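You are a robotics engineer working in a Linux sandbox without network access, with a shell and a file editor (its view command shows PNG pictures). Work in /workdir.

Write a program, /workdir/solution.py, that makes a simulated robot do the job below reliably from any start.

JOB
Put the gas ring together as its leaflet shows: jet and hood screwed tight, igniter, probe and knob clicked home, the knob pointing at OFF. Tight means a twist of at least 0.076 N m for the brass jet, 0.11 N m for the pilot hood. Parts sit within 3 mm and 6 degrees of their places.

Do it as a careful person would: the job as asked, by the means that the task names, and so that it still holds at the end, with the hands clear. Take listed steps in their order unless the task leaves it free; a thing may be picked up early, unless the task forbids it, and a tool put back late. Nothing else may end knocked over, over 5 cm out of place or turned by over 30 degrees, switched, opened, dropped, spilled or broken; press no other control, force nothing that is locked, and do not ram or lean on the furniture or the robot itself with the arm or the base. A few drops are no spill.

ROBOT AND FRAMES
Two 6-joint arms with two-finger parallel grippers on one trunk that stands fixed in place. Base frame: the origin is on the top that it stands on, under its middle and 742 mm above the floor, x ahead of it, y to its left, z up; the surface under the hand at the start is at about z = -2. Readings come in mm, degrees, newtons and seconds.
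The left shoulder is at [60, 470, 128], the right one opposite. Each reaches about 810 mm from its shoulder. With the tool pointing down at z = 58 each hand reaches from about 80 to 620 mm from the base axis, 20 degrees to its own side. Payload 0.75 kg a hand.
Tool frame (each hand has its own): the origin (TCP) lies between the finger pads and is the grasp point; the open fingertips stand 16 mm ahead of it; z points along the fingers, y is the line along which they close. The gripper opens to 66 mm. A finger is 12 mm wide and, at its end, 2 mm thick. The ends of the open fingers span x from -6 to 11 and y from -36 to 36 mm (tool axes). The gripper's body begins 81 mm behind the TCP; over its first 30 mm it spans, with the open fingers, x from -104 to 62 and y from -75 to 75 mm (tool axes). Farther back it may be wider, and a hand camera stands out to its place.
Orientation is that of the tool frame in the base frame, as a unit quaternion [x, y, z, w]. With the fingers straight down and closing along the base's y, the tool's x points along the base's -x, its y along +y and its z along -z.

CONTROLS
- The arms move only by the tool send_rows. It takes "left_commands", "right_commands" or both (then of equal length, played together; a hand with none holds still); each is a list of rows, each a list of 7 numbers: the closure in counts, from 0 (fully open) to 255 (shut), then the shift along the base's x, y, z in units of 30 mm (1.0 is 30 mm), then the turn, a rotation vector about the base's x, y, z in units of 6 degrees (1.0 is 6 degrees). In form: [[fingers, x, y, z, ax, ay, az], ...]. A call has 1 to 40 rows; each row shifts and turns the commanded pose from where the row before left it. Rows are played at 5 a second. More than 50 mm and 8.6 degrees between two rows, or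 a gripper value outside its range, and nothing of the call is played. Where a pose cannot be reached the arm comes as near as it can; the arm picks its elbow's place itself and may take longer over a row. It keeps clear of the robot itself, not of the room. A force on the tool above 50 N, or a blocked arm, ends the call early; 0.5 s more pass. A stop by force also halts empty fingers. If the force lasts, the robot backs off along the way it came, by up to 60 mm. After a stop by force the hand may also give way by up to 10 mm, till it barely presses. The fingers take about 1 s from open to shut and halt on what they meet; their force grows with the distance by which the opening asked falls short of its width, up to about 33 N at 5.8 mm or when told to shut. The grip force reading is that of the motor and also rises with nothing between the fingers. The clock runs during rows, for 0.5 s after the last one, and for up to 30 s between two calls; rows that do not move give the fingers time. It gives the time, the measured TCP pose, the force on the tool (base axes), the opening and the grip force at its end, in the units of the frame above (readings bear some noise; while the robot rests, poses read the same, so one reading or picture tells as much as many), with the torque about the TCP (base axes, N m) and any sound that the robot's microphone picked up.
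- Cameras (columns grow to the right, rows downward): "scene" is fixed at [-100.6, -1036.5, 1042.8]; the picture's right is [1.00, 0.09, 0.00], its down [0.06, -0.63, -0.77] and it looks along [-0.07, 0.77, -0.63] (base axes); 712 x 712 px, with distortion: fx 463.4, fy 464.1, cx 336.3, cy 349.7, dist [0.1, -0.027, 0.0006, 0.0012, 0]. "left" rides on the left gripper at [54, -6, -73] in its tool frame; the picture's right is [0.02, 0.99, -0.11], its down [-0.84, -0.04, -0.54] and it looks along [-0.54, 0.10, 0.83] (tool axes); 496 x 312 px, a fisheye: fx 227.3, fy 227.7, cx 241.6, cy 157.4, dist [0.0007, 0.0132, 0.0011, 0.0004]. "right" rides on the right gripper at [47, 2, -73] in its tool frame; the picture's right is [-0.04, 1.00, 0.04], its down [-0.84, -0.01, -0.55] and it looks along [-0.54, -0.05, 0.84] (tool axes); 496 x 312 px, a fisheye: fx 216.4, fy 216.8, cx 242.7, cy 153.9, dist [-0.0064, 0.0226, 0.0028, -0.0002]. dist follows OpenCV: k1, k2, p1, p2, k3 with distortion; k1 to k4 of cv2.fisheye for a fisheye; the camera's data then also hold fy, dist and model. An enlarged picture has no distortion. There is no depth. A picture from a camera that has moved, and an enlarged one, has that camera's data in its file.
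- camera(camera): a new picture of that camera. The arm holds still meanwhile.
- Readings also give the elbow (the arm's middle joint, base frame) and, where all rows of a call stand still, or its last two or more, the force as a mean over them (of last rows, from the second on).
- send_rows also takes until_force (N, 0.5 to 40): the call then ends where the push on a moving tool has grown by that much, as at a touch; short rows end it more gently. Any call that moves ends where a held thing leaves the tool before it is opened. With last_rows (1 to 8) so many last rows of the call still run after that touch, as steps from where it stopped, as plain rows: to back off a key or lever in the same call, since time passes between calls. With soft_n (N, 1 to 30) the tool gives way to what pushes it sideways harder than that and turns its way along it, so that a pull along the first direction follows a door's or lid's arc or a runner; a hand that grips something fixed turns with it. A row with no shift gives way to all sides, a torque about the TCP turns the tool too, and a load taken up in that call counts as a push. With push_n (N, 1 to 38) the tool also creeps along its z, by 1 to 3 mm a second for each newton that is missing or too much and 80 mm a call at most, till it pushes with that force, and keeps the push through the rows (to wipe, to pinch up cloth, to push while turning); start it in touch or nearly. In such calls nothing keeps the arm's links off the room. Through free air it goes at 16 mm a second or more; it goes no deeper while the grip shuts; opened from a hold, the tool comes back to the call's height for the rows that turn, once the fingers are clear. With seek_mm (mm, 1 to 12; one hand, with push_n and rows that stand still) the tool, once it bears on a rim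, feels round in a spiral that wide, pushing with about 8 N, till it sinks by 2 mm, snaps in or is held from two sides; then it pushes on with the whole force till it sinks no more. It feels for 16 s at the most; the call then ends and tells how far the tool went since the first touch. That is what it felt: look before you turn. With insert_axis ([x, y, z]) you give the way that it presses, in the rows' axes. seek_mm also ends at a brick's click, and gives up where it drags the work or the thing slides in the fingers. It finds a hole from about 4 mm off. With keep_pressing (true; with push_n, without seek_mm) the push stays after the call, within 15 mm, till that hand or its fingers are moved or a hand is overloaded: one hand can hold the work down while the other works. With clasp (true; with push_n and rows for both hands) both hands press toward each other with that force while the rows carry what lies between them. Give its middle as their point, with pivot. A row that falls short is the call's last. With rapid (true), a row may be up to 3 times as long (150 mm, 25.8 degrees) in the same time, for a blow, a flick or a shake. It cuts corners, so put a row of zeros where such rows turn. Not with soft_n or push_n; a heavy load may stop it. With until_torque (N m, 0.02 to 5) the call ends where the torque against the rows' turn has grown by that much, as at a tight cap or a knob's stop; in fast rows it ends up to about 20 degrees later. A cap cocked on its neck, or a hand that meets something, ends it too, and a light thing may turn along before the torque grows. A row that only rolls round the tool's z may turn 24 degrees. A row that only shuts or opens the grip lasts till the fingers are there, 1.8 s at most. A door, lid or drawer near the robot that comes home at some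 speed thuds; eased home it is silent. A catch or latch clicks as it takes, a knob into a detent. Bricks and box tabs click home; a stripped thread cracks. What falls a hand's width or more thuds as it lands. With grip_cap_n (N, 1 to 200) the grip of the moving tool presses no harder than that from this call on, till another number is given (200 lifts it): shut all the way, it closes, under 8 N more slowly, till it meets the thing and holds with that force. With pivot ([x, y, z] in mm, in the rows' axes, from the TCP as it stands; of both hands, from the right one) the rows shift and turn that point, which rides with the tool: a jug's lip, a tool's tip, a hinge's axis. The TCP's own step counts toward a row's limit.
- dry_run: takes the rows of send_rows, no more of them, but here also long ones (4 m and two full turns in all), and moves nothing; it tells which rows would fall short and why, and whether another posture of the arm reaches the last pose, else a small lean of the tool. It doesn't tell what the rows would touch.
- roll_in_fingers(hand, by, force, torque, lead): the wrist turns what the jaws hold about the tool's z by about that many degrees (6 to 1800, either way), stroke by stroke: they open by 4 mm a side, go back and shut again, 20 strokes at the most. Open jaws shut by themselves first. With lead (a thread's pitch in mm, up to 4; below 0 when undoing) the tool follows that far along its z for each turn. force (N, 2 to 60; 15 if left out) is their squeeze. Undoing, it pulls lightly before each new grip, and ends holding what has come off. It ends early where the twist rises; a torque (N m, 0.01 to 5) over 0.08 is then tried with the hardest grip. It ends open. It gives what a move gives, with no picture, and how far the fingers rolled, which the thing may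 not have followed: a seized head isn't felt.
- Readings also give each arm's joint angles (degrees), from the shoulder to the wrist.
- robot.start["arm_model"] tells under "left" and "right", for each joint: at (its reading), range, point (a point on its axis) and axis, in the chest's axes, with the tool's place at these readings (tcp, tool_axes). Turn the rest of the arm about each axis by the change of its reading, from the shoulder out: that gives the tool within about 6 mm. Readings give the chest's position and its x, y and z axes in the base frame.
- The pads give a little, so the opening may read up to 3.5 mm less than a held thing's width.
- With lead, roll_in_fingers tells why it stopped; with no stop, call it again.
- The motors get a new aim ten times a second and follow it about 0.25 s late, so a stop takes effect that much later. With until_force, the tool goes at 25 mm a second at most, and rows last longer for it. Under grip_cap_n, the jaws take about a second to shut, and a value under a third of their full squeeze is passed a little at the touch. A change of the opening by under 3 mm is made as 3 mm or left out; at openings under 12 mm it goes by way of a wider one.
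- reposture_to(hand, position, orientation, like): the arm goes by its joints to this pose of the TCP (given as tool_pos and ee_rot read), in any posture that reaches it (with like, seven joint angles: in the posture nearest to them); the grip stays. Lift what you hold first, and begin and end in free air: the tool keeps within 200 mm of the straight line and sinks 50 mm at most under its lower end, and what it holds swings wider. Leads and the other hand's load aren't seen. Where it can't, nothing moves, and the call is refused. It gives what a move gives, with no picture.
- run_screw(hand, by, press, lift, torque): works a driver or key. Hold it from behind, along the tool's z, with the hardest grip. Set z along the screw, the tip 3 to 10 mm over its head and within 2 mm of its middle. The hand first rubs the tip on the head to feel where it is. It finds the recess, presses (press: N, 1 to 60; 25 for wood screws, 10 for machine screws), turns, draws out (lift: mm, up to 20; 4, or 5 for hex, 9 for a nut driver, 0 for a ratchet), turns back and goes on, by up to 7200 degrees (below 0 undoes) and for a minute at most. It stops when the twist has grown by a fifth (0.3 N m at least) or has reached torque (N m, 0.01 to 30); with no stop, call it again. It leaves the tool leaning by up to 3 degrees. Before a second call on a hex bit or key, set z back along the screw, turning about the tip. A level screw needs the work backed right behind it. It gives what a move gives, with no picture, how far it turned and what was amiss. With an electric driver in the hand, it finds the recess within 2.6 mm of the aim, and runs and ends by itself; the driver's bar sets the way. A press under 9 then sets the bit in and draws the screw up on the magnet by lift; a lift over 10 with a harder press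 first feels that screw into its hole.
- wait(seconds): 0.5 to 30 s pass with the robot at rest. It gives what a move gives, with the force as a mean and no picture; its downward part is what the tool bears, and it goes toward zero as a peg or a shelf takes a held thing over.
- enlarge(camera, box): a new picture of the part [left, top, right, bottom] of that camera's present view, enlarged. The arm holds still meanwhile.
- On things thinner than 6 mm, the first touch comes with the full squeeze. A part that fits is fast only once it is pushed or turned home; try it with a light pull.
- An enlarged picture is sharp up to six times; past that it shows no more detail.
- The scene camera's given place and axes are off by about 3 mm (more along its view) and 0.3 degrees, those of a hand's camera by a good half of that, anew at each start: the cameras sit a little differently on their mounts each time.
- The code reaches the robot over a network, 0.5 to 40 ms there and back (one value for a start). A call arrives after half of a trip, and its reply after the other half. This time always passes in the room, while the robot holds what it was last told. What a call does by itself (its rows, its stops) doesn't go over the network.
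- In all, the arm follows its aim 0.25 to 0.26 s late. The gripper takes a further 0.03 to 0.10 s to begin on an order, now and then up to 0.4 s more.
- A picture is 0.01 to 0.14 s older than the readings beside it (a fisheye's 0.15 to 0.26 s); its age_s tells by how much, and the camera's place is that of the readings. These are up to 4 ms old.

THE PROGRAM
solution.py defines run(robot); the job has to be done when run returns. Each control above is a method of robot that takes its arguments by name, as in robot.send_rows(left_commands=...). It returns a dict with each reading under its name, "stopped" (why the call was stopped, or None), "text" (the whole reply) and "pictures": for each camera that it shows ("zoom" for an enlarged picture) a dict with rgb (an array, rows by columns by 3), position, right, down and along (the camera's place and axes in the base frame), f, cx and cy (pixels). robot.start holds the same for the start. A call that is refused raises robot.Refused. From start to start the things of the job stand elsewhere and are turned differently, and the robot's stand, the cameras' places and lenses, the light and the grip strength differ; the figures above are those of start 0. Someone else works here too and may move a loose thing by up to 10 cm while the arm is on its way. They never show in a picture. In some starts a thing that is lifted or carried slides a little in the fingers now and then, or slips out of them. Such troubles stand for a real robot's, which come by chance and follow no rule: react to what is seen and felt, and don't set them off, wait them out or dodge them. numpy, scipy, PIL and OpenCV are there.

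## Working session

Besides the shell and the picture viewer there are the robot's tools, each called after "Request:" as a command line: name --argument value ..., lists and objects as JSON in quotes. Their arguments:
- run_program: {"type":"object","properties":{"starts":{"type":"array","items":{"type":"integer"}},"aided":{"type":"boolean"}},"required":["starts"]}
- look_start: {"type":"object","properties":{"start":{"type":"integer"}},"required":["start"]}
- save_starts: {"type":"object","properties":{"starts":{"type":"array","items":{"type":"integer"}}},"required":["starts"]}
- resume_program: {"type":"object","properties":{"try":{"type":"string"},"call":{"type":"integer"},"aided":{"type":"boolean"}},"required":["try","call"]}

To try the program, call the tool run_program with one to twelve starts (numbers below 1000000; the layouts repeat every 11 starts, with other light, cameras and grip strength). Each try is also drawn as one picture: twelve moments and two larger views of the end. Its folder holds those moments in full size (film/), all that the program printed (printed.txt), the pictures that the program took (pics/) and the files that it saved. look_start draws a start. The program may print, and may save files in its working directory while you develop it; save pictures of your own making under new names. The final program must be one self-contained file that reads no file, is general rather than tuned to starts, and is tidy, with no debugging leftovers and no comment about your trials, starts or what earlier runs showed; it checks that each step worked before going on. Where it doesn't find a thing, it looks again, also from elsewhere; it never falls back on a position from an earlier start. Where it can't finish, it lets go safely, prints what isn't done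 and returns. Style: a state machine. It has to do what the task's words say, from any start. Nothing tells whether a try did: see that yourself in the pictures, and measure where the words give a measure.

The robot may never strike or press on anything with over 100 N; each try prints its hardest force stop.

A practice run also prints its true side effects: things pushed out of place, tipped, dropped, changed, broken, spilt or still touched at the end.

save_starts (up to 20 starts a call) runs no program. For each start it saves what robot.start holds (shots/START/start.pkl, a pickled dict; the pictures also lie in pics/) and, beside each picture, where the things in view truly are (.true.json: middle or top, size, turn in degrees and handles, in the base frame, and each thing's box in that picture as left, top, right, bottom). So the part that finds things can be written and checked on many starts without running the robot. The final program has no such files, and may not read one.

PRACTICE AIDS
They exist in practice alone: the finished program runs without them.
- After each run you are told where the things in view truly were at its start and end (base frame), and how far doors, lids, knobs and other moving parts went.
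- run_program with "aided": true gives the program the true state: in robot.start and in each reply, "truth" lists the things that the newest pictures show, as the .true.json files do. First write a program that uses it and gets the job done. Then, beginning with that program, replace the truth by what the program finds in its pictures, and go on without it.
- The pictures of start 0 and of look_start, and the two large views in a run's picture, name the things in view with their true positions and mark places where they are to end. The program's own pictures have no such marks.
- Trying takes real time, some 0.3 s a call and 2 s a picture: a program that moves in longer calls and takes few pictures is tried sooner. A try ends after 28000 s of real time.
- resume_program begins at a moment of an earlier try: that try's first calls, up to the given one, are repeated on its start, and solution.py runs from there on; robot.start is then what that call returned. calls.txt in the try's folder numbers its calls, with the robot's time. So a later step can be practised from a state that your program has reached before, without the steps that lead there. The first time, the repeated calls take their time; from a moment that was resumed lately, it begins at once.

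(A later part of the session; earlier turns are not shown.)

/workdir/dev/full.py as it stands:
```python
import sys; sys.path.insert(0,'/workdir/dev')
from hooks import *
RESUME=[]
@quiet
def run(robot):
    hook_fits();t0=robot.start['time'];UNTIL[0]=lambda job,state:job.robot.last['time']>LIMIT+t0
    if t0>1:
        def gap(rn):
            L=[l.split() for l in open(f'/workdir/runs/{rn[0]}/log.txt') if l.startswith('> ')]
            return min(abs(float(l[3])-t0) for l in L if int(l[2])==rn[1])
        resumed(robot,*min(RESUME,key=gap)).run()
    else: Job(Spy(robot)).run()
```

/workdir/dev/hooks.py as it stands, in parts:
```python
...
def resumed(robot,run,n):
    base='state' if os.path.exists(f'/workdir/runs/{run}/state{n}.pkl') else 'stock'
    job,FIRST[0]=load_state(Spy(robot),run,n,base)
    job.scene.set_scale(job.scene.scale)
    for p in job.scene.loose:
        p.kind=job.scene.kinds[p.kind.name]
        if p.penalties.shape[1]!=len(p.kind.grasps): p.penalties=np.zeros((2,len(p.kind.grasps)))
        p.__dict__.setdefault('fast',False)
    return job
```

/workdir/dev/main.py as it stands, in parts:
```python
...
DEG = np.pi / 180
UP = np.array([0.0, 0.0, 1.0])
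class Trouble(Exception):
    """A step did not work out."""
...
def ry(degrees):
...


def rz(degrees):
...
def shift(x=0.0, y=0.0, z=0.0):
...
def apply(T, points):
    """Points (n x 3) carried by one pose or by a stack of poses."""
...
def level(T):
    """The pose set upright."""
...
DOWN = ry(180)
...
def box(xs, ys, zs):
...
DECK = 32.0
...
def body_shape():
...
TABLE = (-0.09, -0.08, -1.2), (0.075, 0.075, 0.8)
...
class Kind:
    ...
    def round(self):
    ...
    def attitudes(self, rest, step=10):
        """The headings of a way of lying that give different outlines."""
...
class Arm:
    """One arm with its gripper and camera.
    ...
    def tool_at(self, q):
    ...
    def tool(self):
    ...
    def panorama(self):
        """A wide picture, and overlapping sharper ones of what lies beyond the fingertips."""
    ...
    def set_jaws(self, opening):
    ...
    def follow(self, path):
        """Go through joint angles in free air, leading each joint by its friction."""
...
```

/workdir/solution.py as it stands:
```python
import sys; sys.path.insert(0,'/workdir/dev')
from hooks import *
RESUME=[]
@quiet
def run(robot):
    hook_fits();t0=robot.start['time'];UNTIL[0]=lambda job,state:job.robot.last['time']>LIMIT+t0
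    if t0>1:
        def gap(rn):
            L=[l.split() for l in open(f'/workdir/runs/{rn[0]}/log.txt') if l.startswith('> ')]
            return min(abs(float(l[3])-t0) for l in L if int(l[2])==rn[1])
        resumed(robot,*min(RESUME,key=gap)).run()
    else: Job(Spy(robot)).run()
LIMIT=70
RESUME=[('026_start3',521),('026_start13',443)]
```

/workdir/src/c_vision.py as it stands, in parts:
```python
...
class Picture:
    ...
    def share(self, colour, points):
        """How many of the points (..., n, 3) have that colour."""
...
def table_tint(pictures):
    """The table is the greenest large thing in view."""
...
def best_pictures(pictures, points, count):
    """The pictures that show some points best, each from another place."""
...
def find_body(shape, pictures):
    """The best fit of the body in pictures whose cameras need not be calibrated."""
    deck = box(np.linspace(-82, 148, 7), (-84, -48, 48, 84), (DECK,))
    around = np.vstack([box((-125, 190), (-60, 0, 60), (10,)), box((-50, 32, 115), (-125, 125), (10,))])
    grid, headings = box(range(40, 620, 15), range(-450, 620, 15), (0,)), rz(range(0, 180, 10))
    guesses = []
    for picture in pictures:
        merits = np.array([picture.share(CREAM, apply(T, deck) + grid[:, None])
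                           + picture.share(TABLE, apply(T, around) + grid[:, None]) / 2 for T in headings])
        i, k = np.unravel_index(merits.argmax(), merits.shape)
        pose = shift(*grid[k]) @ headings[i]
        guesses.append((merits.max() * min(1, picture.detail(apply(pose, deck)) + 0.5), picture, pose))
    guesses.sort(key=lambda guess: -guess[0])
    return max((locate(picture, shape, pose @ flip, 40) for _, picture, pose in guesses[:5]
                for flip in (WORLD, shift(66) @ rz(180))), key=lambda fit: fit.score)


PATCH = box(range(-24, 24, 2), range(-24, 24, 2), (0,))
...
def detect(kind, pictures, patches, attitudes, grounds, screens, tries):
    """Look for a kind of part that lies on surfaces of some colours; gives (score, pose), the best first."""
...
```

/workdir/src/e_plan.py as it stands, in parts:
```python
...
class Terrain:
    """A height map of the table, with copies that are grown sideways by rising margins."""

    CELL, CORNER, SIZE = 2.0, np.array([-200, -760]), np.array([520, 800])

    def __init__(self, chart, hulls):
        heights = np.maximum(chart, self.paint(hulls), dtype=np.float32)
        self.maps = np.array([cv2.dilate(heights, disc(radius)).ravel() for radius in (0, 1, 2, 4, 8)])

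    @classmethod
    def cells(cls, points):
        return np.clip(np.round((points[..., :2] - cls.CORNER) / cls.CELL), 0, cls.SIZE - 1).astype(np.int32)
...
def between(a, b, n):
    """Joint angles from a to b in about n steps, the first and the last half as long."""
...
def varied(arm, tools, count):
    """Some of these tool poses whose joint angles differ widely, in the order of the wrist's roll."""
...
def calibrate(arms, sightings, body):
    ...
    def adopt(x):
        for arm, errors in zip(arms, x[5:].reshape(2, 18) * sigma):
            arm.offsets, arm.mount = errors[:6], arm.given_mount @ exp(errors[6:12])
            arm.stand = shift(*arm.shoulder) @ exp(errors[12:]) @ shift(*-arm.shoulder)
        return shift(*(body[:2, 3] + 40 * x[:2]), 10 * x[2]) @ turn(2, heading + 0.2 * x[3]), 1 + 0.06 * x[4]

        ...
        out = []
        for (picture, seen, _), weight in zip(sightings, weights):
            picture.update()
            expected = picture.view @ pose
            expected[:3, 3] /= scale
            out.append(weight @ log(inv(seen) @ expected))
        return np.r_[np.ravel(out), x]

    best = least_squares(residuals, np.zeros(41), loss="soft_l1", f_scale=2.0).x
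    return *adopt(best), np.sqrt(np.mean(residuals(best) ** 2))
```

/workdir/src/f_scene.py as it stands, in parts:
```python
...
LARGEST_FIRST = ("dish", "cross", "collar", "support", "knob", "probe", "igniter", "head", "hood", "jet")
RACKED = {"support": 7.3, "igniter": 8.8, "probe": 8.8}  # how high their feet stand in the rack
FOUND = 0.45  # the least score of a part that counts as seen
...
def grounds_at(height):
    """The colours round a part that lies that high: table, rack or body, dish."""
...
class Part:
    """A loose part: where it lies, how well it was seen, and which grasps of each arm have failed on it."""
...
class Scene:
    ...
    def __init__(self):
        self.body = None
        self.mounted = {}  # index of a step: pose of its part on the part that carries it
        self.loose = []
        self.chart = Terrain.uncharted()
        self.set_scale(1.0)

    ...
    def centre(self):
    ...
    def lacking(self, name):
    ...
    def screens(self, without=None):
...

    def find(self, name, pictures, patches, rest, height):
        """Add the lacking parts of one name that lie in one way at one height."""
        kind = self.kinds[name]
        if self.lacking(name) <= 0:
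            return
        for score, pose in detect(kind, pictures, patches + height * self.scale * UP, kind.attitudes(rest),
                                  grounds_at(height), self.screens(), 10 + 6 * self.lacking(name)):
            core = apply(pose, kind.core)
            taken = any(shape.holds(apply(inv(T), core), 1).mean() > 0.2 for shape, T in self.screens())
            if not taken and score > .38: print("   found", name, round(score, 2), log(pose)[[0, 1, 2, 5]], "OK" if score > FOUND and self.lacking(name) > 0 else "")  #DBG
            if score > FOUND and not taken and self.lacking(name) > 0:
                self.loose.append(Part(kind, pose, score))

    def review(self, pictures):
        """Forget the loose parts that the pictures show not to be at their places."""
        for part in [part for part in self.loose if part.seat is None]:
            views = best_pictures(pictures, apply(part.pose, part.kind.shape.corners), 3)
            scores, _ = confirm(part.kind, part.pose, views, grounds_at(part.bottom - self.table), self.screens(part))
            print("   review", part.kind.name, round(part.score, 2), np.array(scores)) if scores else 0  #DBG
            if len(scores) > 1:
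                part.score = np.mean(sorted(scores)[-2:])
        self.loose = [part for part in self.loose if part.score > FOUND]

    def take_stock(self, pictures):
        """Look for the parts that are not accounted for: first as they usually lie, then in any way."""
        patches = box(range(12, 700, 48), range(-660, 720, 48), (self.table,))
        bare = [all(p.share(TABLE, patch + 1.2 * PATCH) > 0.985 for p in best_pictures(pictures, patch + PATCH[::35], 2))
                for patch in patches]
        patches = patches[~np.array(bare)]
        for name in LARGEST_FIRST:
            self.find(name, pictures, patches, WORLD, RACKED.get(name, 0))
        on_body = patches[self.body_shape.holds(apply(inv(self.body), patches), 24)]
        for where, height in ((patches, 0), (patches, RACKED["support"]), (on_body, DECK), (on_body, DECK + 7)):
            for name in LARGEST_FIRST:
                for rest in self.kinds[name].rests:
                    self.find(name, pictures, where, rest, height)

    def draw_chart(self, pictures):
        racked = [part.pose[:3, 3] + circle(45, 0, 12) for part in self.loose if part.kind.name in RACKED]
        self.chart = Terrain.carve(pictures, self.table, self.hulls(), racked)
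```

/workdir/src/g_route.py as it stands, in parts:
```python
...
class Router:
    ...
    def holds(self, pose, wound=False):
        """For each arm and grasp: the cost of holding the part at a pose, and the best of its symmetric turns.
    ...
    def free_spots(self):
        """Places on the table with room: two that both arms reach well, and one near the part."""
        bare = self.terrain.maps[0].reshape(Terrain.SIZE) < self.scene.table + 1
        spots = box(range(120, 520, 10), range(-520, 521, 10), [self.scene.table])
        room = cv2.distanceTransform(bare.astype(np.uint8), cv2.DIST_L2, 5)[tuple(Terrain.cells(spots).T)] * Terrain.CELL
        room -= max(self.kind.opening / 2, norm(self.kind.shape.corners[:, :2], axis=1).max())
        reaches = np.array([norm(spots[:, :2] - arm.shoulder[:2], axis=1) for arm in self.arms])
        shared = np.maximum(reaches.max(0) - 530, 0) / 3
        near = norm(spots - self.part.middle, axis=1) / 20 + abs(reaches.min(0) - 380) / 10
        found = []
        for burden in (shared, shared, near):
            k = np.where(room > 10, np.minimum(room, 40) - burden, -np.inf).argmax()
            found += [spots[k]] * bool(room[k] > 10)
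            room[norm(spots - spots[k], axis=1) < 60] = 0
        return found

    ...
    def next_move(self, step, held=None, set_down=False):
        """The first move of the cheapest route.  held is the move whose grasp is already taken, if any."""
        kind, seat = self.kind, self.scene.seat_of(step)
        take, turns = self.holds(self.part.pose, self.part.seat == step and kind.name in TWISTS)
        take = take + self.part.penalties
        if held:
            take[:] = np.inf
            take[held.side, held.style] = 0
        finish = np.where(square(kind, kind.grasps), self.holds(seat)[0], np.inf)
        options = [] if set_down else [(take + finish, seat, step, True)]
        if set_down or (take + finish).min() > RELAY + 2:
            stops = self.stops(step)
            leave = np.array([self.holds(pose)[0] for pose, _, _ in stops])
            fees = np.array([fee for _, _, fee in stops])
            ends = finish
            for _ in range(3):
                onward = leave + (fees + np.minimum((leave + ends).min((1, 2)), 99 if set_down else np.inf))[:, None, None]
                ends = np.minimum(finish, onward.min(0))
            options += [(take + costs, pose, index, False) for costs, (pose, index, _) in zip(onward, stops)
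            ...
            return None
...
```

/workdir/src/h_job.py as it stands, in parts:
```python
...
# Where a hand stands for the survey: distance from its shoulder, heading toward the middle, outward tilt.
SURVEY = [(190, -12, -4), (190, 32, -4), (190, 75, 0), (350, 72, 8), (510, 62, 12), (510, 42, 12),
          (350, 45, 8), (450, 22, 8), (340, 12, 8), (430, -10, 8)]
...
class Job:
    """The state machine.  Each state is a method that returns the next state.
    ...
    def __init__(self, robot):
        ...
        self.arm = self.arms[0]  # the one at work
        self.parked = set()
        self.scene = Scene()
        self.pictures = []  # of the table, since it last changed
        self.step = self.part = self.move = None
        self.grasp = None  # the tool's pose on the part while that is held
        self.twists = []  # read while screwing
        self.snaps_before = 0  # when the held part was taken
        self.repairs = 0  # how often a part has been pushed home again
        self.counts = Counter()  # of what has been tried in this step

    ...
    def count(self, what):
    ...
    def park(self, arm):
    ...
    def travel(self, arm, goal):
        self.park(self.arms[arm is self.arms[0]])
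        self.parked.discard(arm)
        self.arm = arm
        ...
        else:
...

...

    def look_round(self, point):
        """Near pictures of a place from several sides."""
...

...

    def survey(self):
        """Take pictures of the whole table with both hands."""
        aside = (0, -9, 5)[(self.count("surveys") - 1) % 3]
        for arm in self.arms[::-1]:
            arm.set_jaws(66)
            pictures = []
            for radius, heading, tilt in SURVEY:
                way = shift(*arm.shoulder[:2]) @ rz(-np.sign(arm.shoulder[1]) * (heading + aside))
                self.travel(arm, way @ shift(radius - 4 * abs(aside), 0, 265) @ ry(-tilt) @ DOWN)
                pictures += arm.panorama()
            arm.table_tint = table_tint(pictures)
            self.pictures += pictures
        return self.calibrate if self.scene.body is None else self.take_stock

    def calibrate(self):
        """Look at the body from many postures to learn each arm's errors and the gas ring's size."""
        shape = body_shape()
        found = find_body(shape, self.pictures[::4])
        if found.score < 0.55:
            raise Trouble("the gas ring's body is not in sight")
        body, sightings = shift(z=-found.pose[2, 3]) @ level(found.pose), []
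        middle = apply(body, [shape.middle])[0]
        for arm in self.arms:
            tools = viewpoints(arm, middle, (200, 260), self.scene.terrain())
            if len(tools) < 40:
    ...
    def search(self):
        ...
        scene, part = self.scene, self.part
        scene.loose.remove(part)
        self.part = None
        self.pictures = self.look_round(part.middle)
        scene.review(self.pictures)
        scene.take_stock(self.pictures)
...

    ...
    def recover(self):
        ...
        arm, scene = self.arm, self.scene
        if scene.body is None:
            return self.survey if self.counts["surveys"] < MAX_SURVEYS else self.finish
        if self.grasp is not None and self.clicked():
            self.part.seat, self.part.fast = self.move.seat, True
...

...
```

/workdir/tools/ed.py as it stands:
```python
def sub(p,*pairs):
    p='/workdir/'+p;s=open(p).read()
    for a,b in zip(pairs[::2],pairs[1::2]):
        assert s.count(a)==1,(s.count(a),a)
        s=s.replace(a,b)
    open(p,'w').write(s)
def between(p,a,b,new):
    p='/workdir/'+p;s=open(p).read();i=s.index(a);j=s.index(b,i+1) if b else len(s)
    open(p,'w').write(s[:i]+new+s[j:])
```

```bash
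cd /workdir && python3 - <<'E'
import sys; sys.path.insert(0,'tools')
from ed import *
sub('src/e_plan.py','np.array([-200, -760]), np.array([520, 800])','np.array([-200, -1200]), np.array([520, 1200])',
'x[5:].reshape(2, 18)','x[5:].reshape(-1, 18)','np.zeros(41)','np.zeros(5 + 18 * len(arms))')
sub('src/c_vision.py','''    grid, headings = box(range(40, 620, 15), range(-450, 620, 15), (0,)), rz(range(0, 180, 10))
    guesses = []
    for picture in pictures:
''','''    headings, guesses = rz(range(0, 180, 10)), []
    for picture in pictures:
        grid = box(range(40, 620, 15), picture.tool[1, 3] + np.arange(-540, 541, 15), (0,))
''')
between('src/f_scene.py','    def find(self','    def review(','''    def find(self, name, pictures, patches, height, any_way):
        """Add the lacking parts of one name that lie at one height, upright or in any way."""
        kind, found = self.kinds[name], []
        for rest in kind.rests[:None if any_way else 1] if self.lacking(name) > 0 else []:
            found += detect(kind, pictures, patches + height * self.scale * UP, kind.attitudes(rest),
                            grounds_at(height), self.screens(), 10 + 6 * self.lacking(name))
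        for score, pose in sorted(found, key=lambda item: -item[0]):
            core = apply(pose, kind.core)
            taken = any(shape.holds(apply(inv(T), core), 1).mean() > 0.2 for shape, T in self.screens())
            if (any_way or not taken) and score > .4: print("   found", name, round(score, 2), pose[:3, 3], pose[:3, 2], "OK" if score > FOUND and self.lacking(name) > 0 and not taken else "")  #DBG
            if score > FOUND and not taken and self.lacking(name) > 0:
                self.loose.append(Part(kind, pose, score))

''')
between('src/f_scene.py','    def take_stock(self','    def draw_chart(','''    def take_stock(self, pictures):
        """Look for the parts that are not accounted for: first as they usually stand, then in any way."""
        patches = box(range(-36, 700, 48), self.centre[1] + np.arange(-624, 625, 48), (self.table,))
        bare = [all(p.share(TABLE, patch + 1.6 * PATCH) > 0.985 for p in best_pictures(pictures, patch + PATCH[::35], 2))
                for patch in patches]
        patches = patches[~np.array(bare)]
        for name in LARGEST_FIRST:
            if name not in self.strays:
                self.find(name, pictures, patches, RACKED.get(name, 0), False)
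        on_body = patches[self.body_shape.holds(apply(inv(self.body), patches), 24)]
        for where, height in ((patches, 0), (patches, RACKED["support"]), (on_body, DECK), (on_body, DECK + 7)):
            for name in LARGEST_FIRST:
                self.find(name, pictures, where, height, True)

''')
sub('src/f_scene.py','''        self.loose = []
        self.chart''','''        self.loose = []
        self.strays = set()  # names of parts that have got lost and may have tumbled
        self.chart''')
sub('src/g_route.py','range(-520, 521, 10)','self.scene.centre[1] + np.arange(-400, 401, 10)','take = take + self.part.penalties','take = take + self.part.penalties[:len(take)]')
between('src/h_job.py','SURVEY = [','SURE =','''SURVEY = [[(190, -12, -4), (190, 32, -4), (190, 75, 0), (350, 72, 8), (510, 62, 12), (510, 42, 12),
           (350, 45, 8), (450, 22, 8), (340, 12, 8), (430, -10, 8)],
          [(350, -45, 8), (510, -38, 12), (510, -62, 12), (350, -72, 8), (190, -65, 0)]]
SPREAD = 520  # the kit lies no farther than this to either side of the body
''')
between('src/h_job.py','    def survey(self','        middle = apply(body, [shape.middle])[0]','''    def survey(self):
        """Take pictures of the table till the body is found, and then of all that lies round it."""
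        aside = (0, -9, 5)[(self.count("surveys") - 1) % 3]
        for arm, stations in itertools.product(self.arms, SURVEY):
            outward = np.sign(arm.shoulder[1])
            tools = [shift(*arm.shoulder[:2]) @ rz(-outward * (heading + aside))
                     @ shift(radius - 4 * abs(aside), 0, 265) @ ry(-tilt) @ DOWN for radius, heading, tilt in stations]
            if self.glimpse is not None:
                tools = [T for T in tools if abs(T[1, 3] + 150 * outward * (stations is SURVEY[1]) - self.glimpse[1, 3]) < SPREAD]
            self.pictures += self.look_from(arm, tools)
            if tools:
                arm.table_tint = table_tint([picture for picture in self.pictures if picture.arm is arm])
            if self.glimpse is None:
                found = find_body(body_shape(), self.pictures[::4])
                self.glimpse = shift(z=-found.pose[2, 3]) @ level(found.pose) if found.score > 0.55 else None
        if self.glimpse is None:
            raise Trouble("the gas ring's body is not in sight")
        self.arms = [arm for arm in self.arms if any(picture.arm is arm for picture in self.pictures)]
        return self.calibrate if self.scene.body is None else self.take_stock

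    def calibrate(self):
        """Look at the body from many postures to learn each arm's errors and the gas ring's size."""
        shape, body, sightings = body_shape(), self.glimpse, []
''')
sub('src/h_job.py','''        self.parked = set()
''','''        self.parked = {arm for arm in self.arms if abs(arm.q[0]) < 5 * DEG}
''','''        self.pictures = []  # of the table''','''        self.glimpse = None  # the body's rough pose
        self.pictures = []  # of the table''','''        self.park(self.arms[arm is self.arms[0]])
''','''        for other in set(self.arms) - {arm}:
            self.park(other)
''','''    def look_round(self, point):''','''    def look_from(self, arm, tools, point=None):
        """Pictures from these tool poses, and of a point if one is given."""
        pictures = []
        arm.set_jaws(66)
        for T in tools:
            self.travel(arm, T)
            pictures += arm.panorama() + ([] if point is None else [arm.picture(point, 75)])
        return pictures

    def look_round(self, point):''','''        pictures = []
        arm.set_jaws(66)
        for T in varied(arm, tools, 3):
            self.travel(arm, T)
            pictures += [*arm.panorama(), arm.picture(point, 75)]
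        return pictures
''','''        return self.look_from(arm, varied(arm, tools, 3), point)
''','''        scene.loose.remove(part)
        self.part = None
''','''        scene.loose.remove(part)
        scene.strays.add(part.kind.name)
        self.part = None
''','''        if scene.body is None:
            return self.survey if''','''        if scene.body is None:
            self.glimpse, self.pictures = None, []
            return self.survey if''')
E
python3 tools/build.py; cat >> dev/hooks.py <<'E'
def hook_drops(rng,p):
    old=Job.carry;follow=Arm.follow;done=set()
    def carry(job):
        if job.step not in done:
            done.add(job.step)
            if rng.random()<p(job.part.kind.name):
                def dropping(arm,path):
                    Arm.follow=follow;k=min(int(rng.integers(2,7)),len(path)-1);print('DROP',job.part.kind.name,k,len(path),arm.tool_at(path[k])[:3,3])
                    send=arm.robot.send_rows
                    class R:
                        def send_rows(s,**kw):
                            rows=kw[arm.side+'_commands'];c=255*(1-(arm.width+8)/66)
                            kw[arm.side+'_commands']=[[c if i>=k-1 else r[0]]+r[1:] for i,r in enumerate(rows)];return send(**kw)
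                    r=arm.robot;arm.robot=R()
                    try: follow(arm,path[:k+2])
                    finally: arm.robot=r
                    arm.rest();raise Trouble('dropped on purpose')
                Arm.follow=dropping
        return old(job)
    carry.__name__='carry';Job.carry=carry
E
sed -i 's/^    job.scene.set_scale(job.scene.scale)/    job.scene.set_scale(job.scene.scale);job.scene.__dict__.setdefault("strays",set())/' dev/hooks.py; cat dev/dry.py
```

```text
2025 lines
from hooks import *
def dry(sc,arms):
    out=[]
    while sc.todo:
        name=STEPS[sc.todo[0]].name;part=step=None;t=time.time()
        if not sc.parts(name): out.append('NO '+name);sc.put(sc.todo[0],sc.seat_of(sc.todo[0]));continue
        for k in range(6):
            O=[]
            for p in [part] if part else sc.parts(name):
                r=Router(sc,arms,p);s=step if step is not None else r.hardest_seat();m=r.next_move(s)
                if m: O.append((m,p,s))
            if not O: out.append('FAIL '+name);part=p;step=s;break
            m,part,step=min(O,key=lambda o:o[0].cost)
            out.append('%s%s%.0f/%d%s'%(name[:2]+':' if k==0 else '>','LR'[m.side],m.cost,angle_deg((part.pose@m.intent)[:3,2],-UP)+.5,'' if m.final else 't' if m.seat is None else 's'))
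            part.pose=m.target;part.seat=m.seat
            if m.final: break
        sc.loose.remove(part);sc.put(step,sc.seat_of(step))
    return out
if __name__=='__main__':
  for n in map(int,sys.argv[1:]):
    arms,ov,tiles,body,scale=pickle.load(open(f'/workdir/runs/sv{n}.pkl','rb'))
    for p in ov: del p.tints
    for a in arms: a.table_tint=table_tint([p for p in ov if p.arm is a])
    sc=Scene();sc.body=body;sc.set_scale(scale);sc.loose=[Part(sc.kinds[k],T) for k,T in pickle.load(open(f'/workdir/runs/loose{n}.pkl','rb'))]
    sc.draw_chart(ov+tiles[1::3]);t=time.time()
    if n==0: print([arms[0].strain(shift(*arms[0].shoulder[:2])@rz(-h)@shift(r,0,265)@ry(-t)@DOWN).round(1).item() for r,h,t in SURVEY])
    print(n,*dry(sc,arms),round(time.time()-t),flush=True)
```

```bash
cd /workdir && df -h . | tail -1; du -sh runs | tail -1; du -sh runs/026_start4/* | sort -h | tail -4; python3 - <<'E'
import sys; sys.path.insert(0,'tools')
from ed import *
sub('dev/full.py',"    if t0>1:\n","    print(os.getcwd());s=int((re.findall(r'start(\\d+)',os.getcwd()) or [0])[0])\n    if 1000<=s<2000 and t0<1: hook_drops(np.random.default_rng(s),DROPS)\n    if t0>1:\n","RESUME=[]\n","RESUME=[];DROPS=lambda name:0.45\n")
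E
(cat dev/full.py; echo "LIMIT=1") > solution.py
```

```text
/dev/vda        252G   13G   69G  16% /
11G	runs
60M	runs/026_start4/stock122.pkl
71M	runs/026_start4/stock181.pkl
90M	runs/026_start4/pics
223M	runs/026_start4/rec.pkl
```

Request:
run_program --starts '[1001]'

```text
start 1001: the program ran to its end; ended at 66 s after 98 calls; force stops 0; side effects: none; picture: runs/032_start1001/film.png
truly, at the start (base frame, mm): gas ring body middle [251.0, 175.0, 25.0], turned -174.0 degrees; air collar middle [467.0, 501.0, 17.0], turned -120.0 degrees; burner dish middle [293.0, 439.0, 10.0], turned 9.0 degrees; burner cross middle [438.0, 374.0, 20.0], turned -86.0 degrees; burner head middle [425.0, 232.0, 7.0], turned 129.0 degrees; burner head middle [564.0, 435.0, 7.0], turned 26.0 degrees; burner head middle [127.0, -34.0, 7.0], turned -96.0 degrees; burner head middle [445.0, 92.0, 7.0], turned -91.0 degrees; pan support middle [343.0, -123.0, 49.0], turned -74.0 degrees; pan support middle [388.0, -110.0, 49.0], turned -74.0 degrees; pan support middle [433.0, -97.0, 49.0], turned -74.0 degrees; pan support middle [477.0, -85.0, 49.0], turned -74.0 degrees; brass jet middle [214.0, -37.0, 6.0], turned 117.0 degrees; pilot hood middle [456.0, 181.0, 5.0], turned -119.0 degrees; spark igniter middle [401.0, -210.0, 33.0], turned -13.0 degrees; flame probe middle [464.0, -195.0, 33.0], turned -4.0 degrees
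truly, at the end (base frame, mm): gas ring body middle [251.0, 175.0, 25.0], turned -174.0 degrees; air collar middle [467.0, 501.0, 17.0], turned -120.0 degrees; burner dish middle [293.0, 439.0, 10.0], turned 9.0 degrees; burner cross middle [438.0, 374.0, 20.0], turned -86.0 degrees; burner head middle [425.0, 232.0, 7.0], turned 129.0 degrees; burner head middle [564.0, 435.0, 7.0], turned 26.0 degrees; burner head middle [127.0, -34.0, 7.0], turned -96.0 degrees; burner head middle [445.0, 92.0, 7.0], turned -91.0 degrees; pan support middle [343.0, -123.0, 49.0], turned -74.0 degrees; pan support middle [388.0, -110.0, 49.0], turned -74.0 degrees; pan support middle [433.0, -97.0, 49.0], turned -74.0 degrees; pan support middle [477.0, -85.0, 49.0], turned -74.0 degrees; brass jet middle [214.0, -37.0, 6.0], turned 117.0 degrees; pilot hood middle [456.0, 181.0, 5.0], turned -119.0 degrees; spark igniter middle [401.0, -210.0, 33.0], turned -13.0 degrees; flame probe middle [464.0, -195.0, 33.0], turned -4.0 degrees

-
```

```bash
cd /workdir && cat runs/032_start1001/log.txt | head
```

```text
/workdir/runs/032_start1001
> survey 0 0.0 0
> calibrate 98 65.5 72

-
```

```bash
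cd /workdir && (cat dev/full.py; echo "LIMIT=2700") > solution.py
```

```text
(no output)
```

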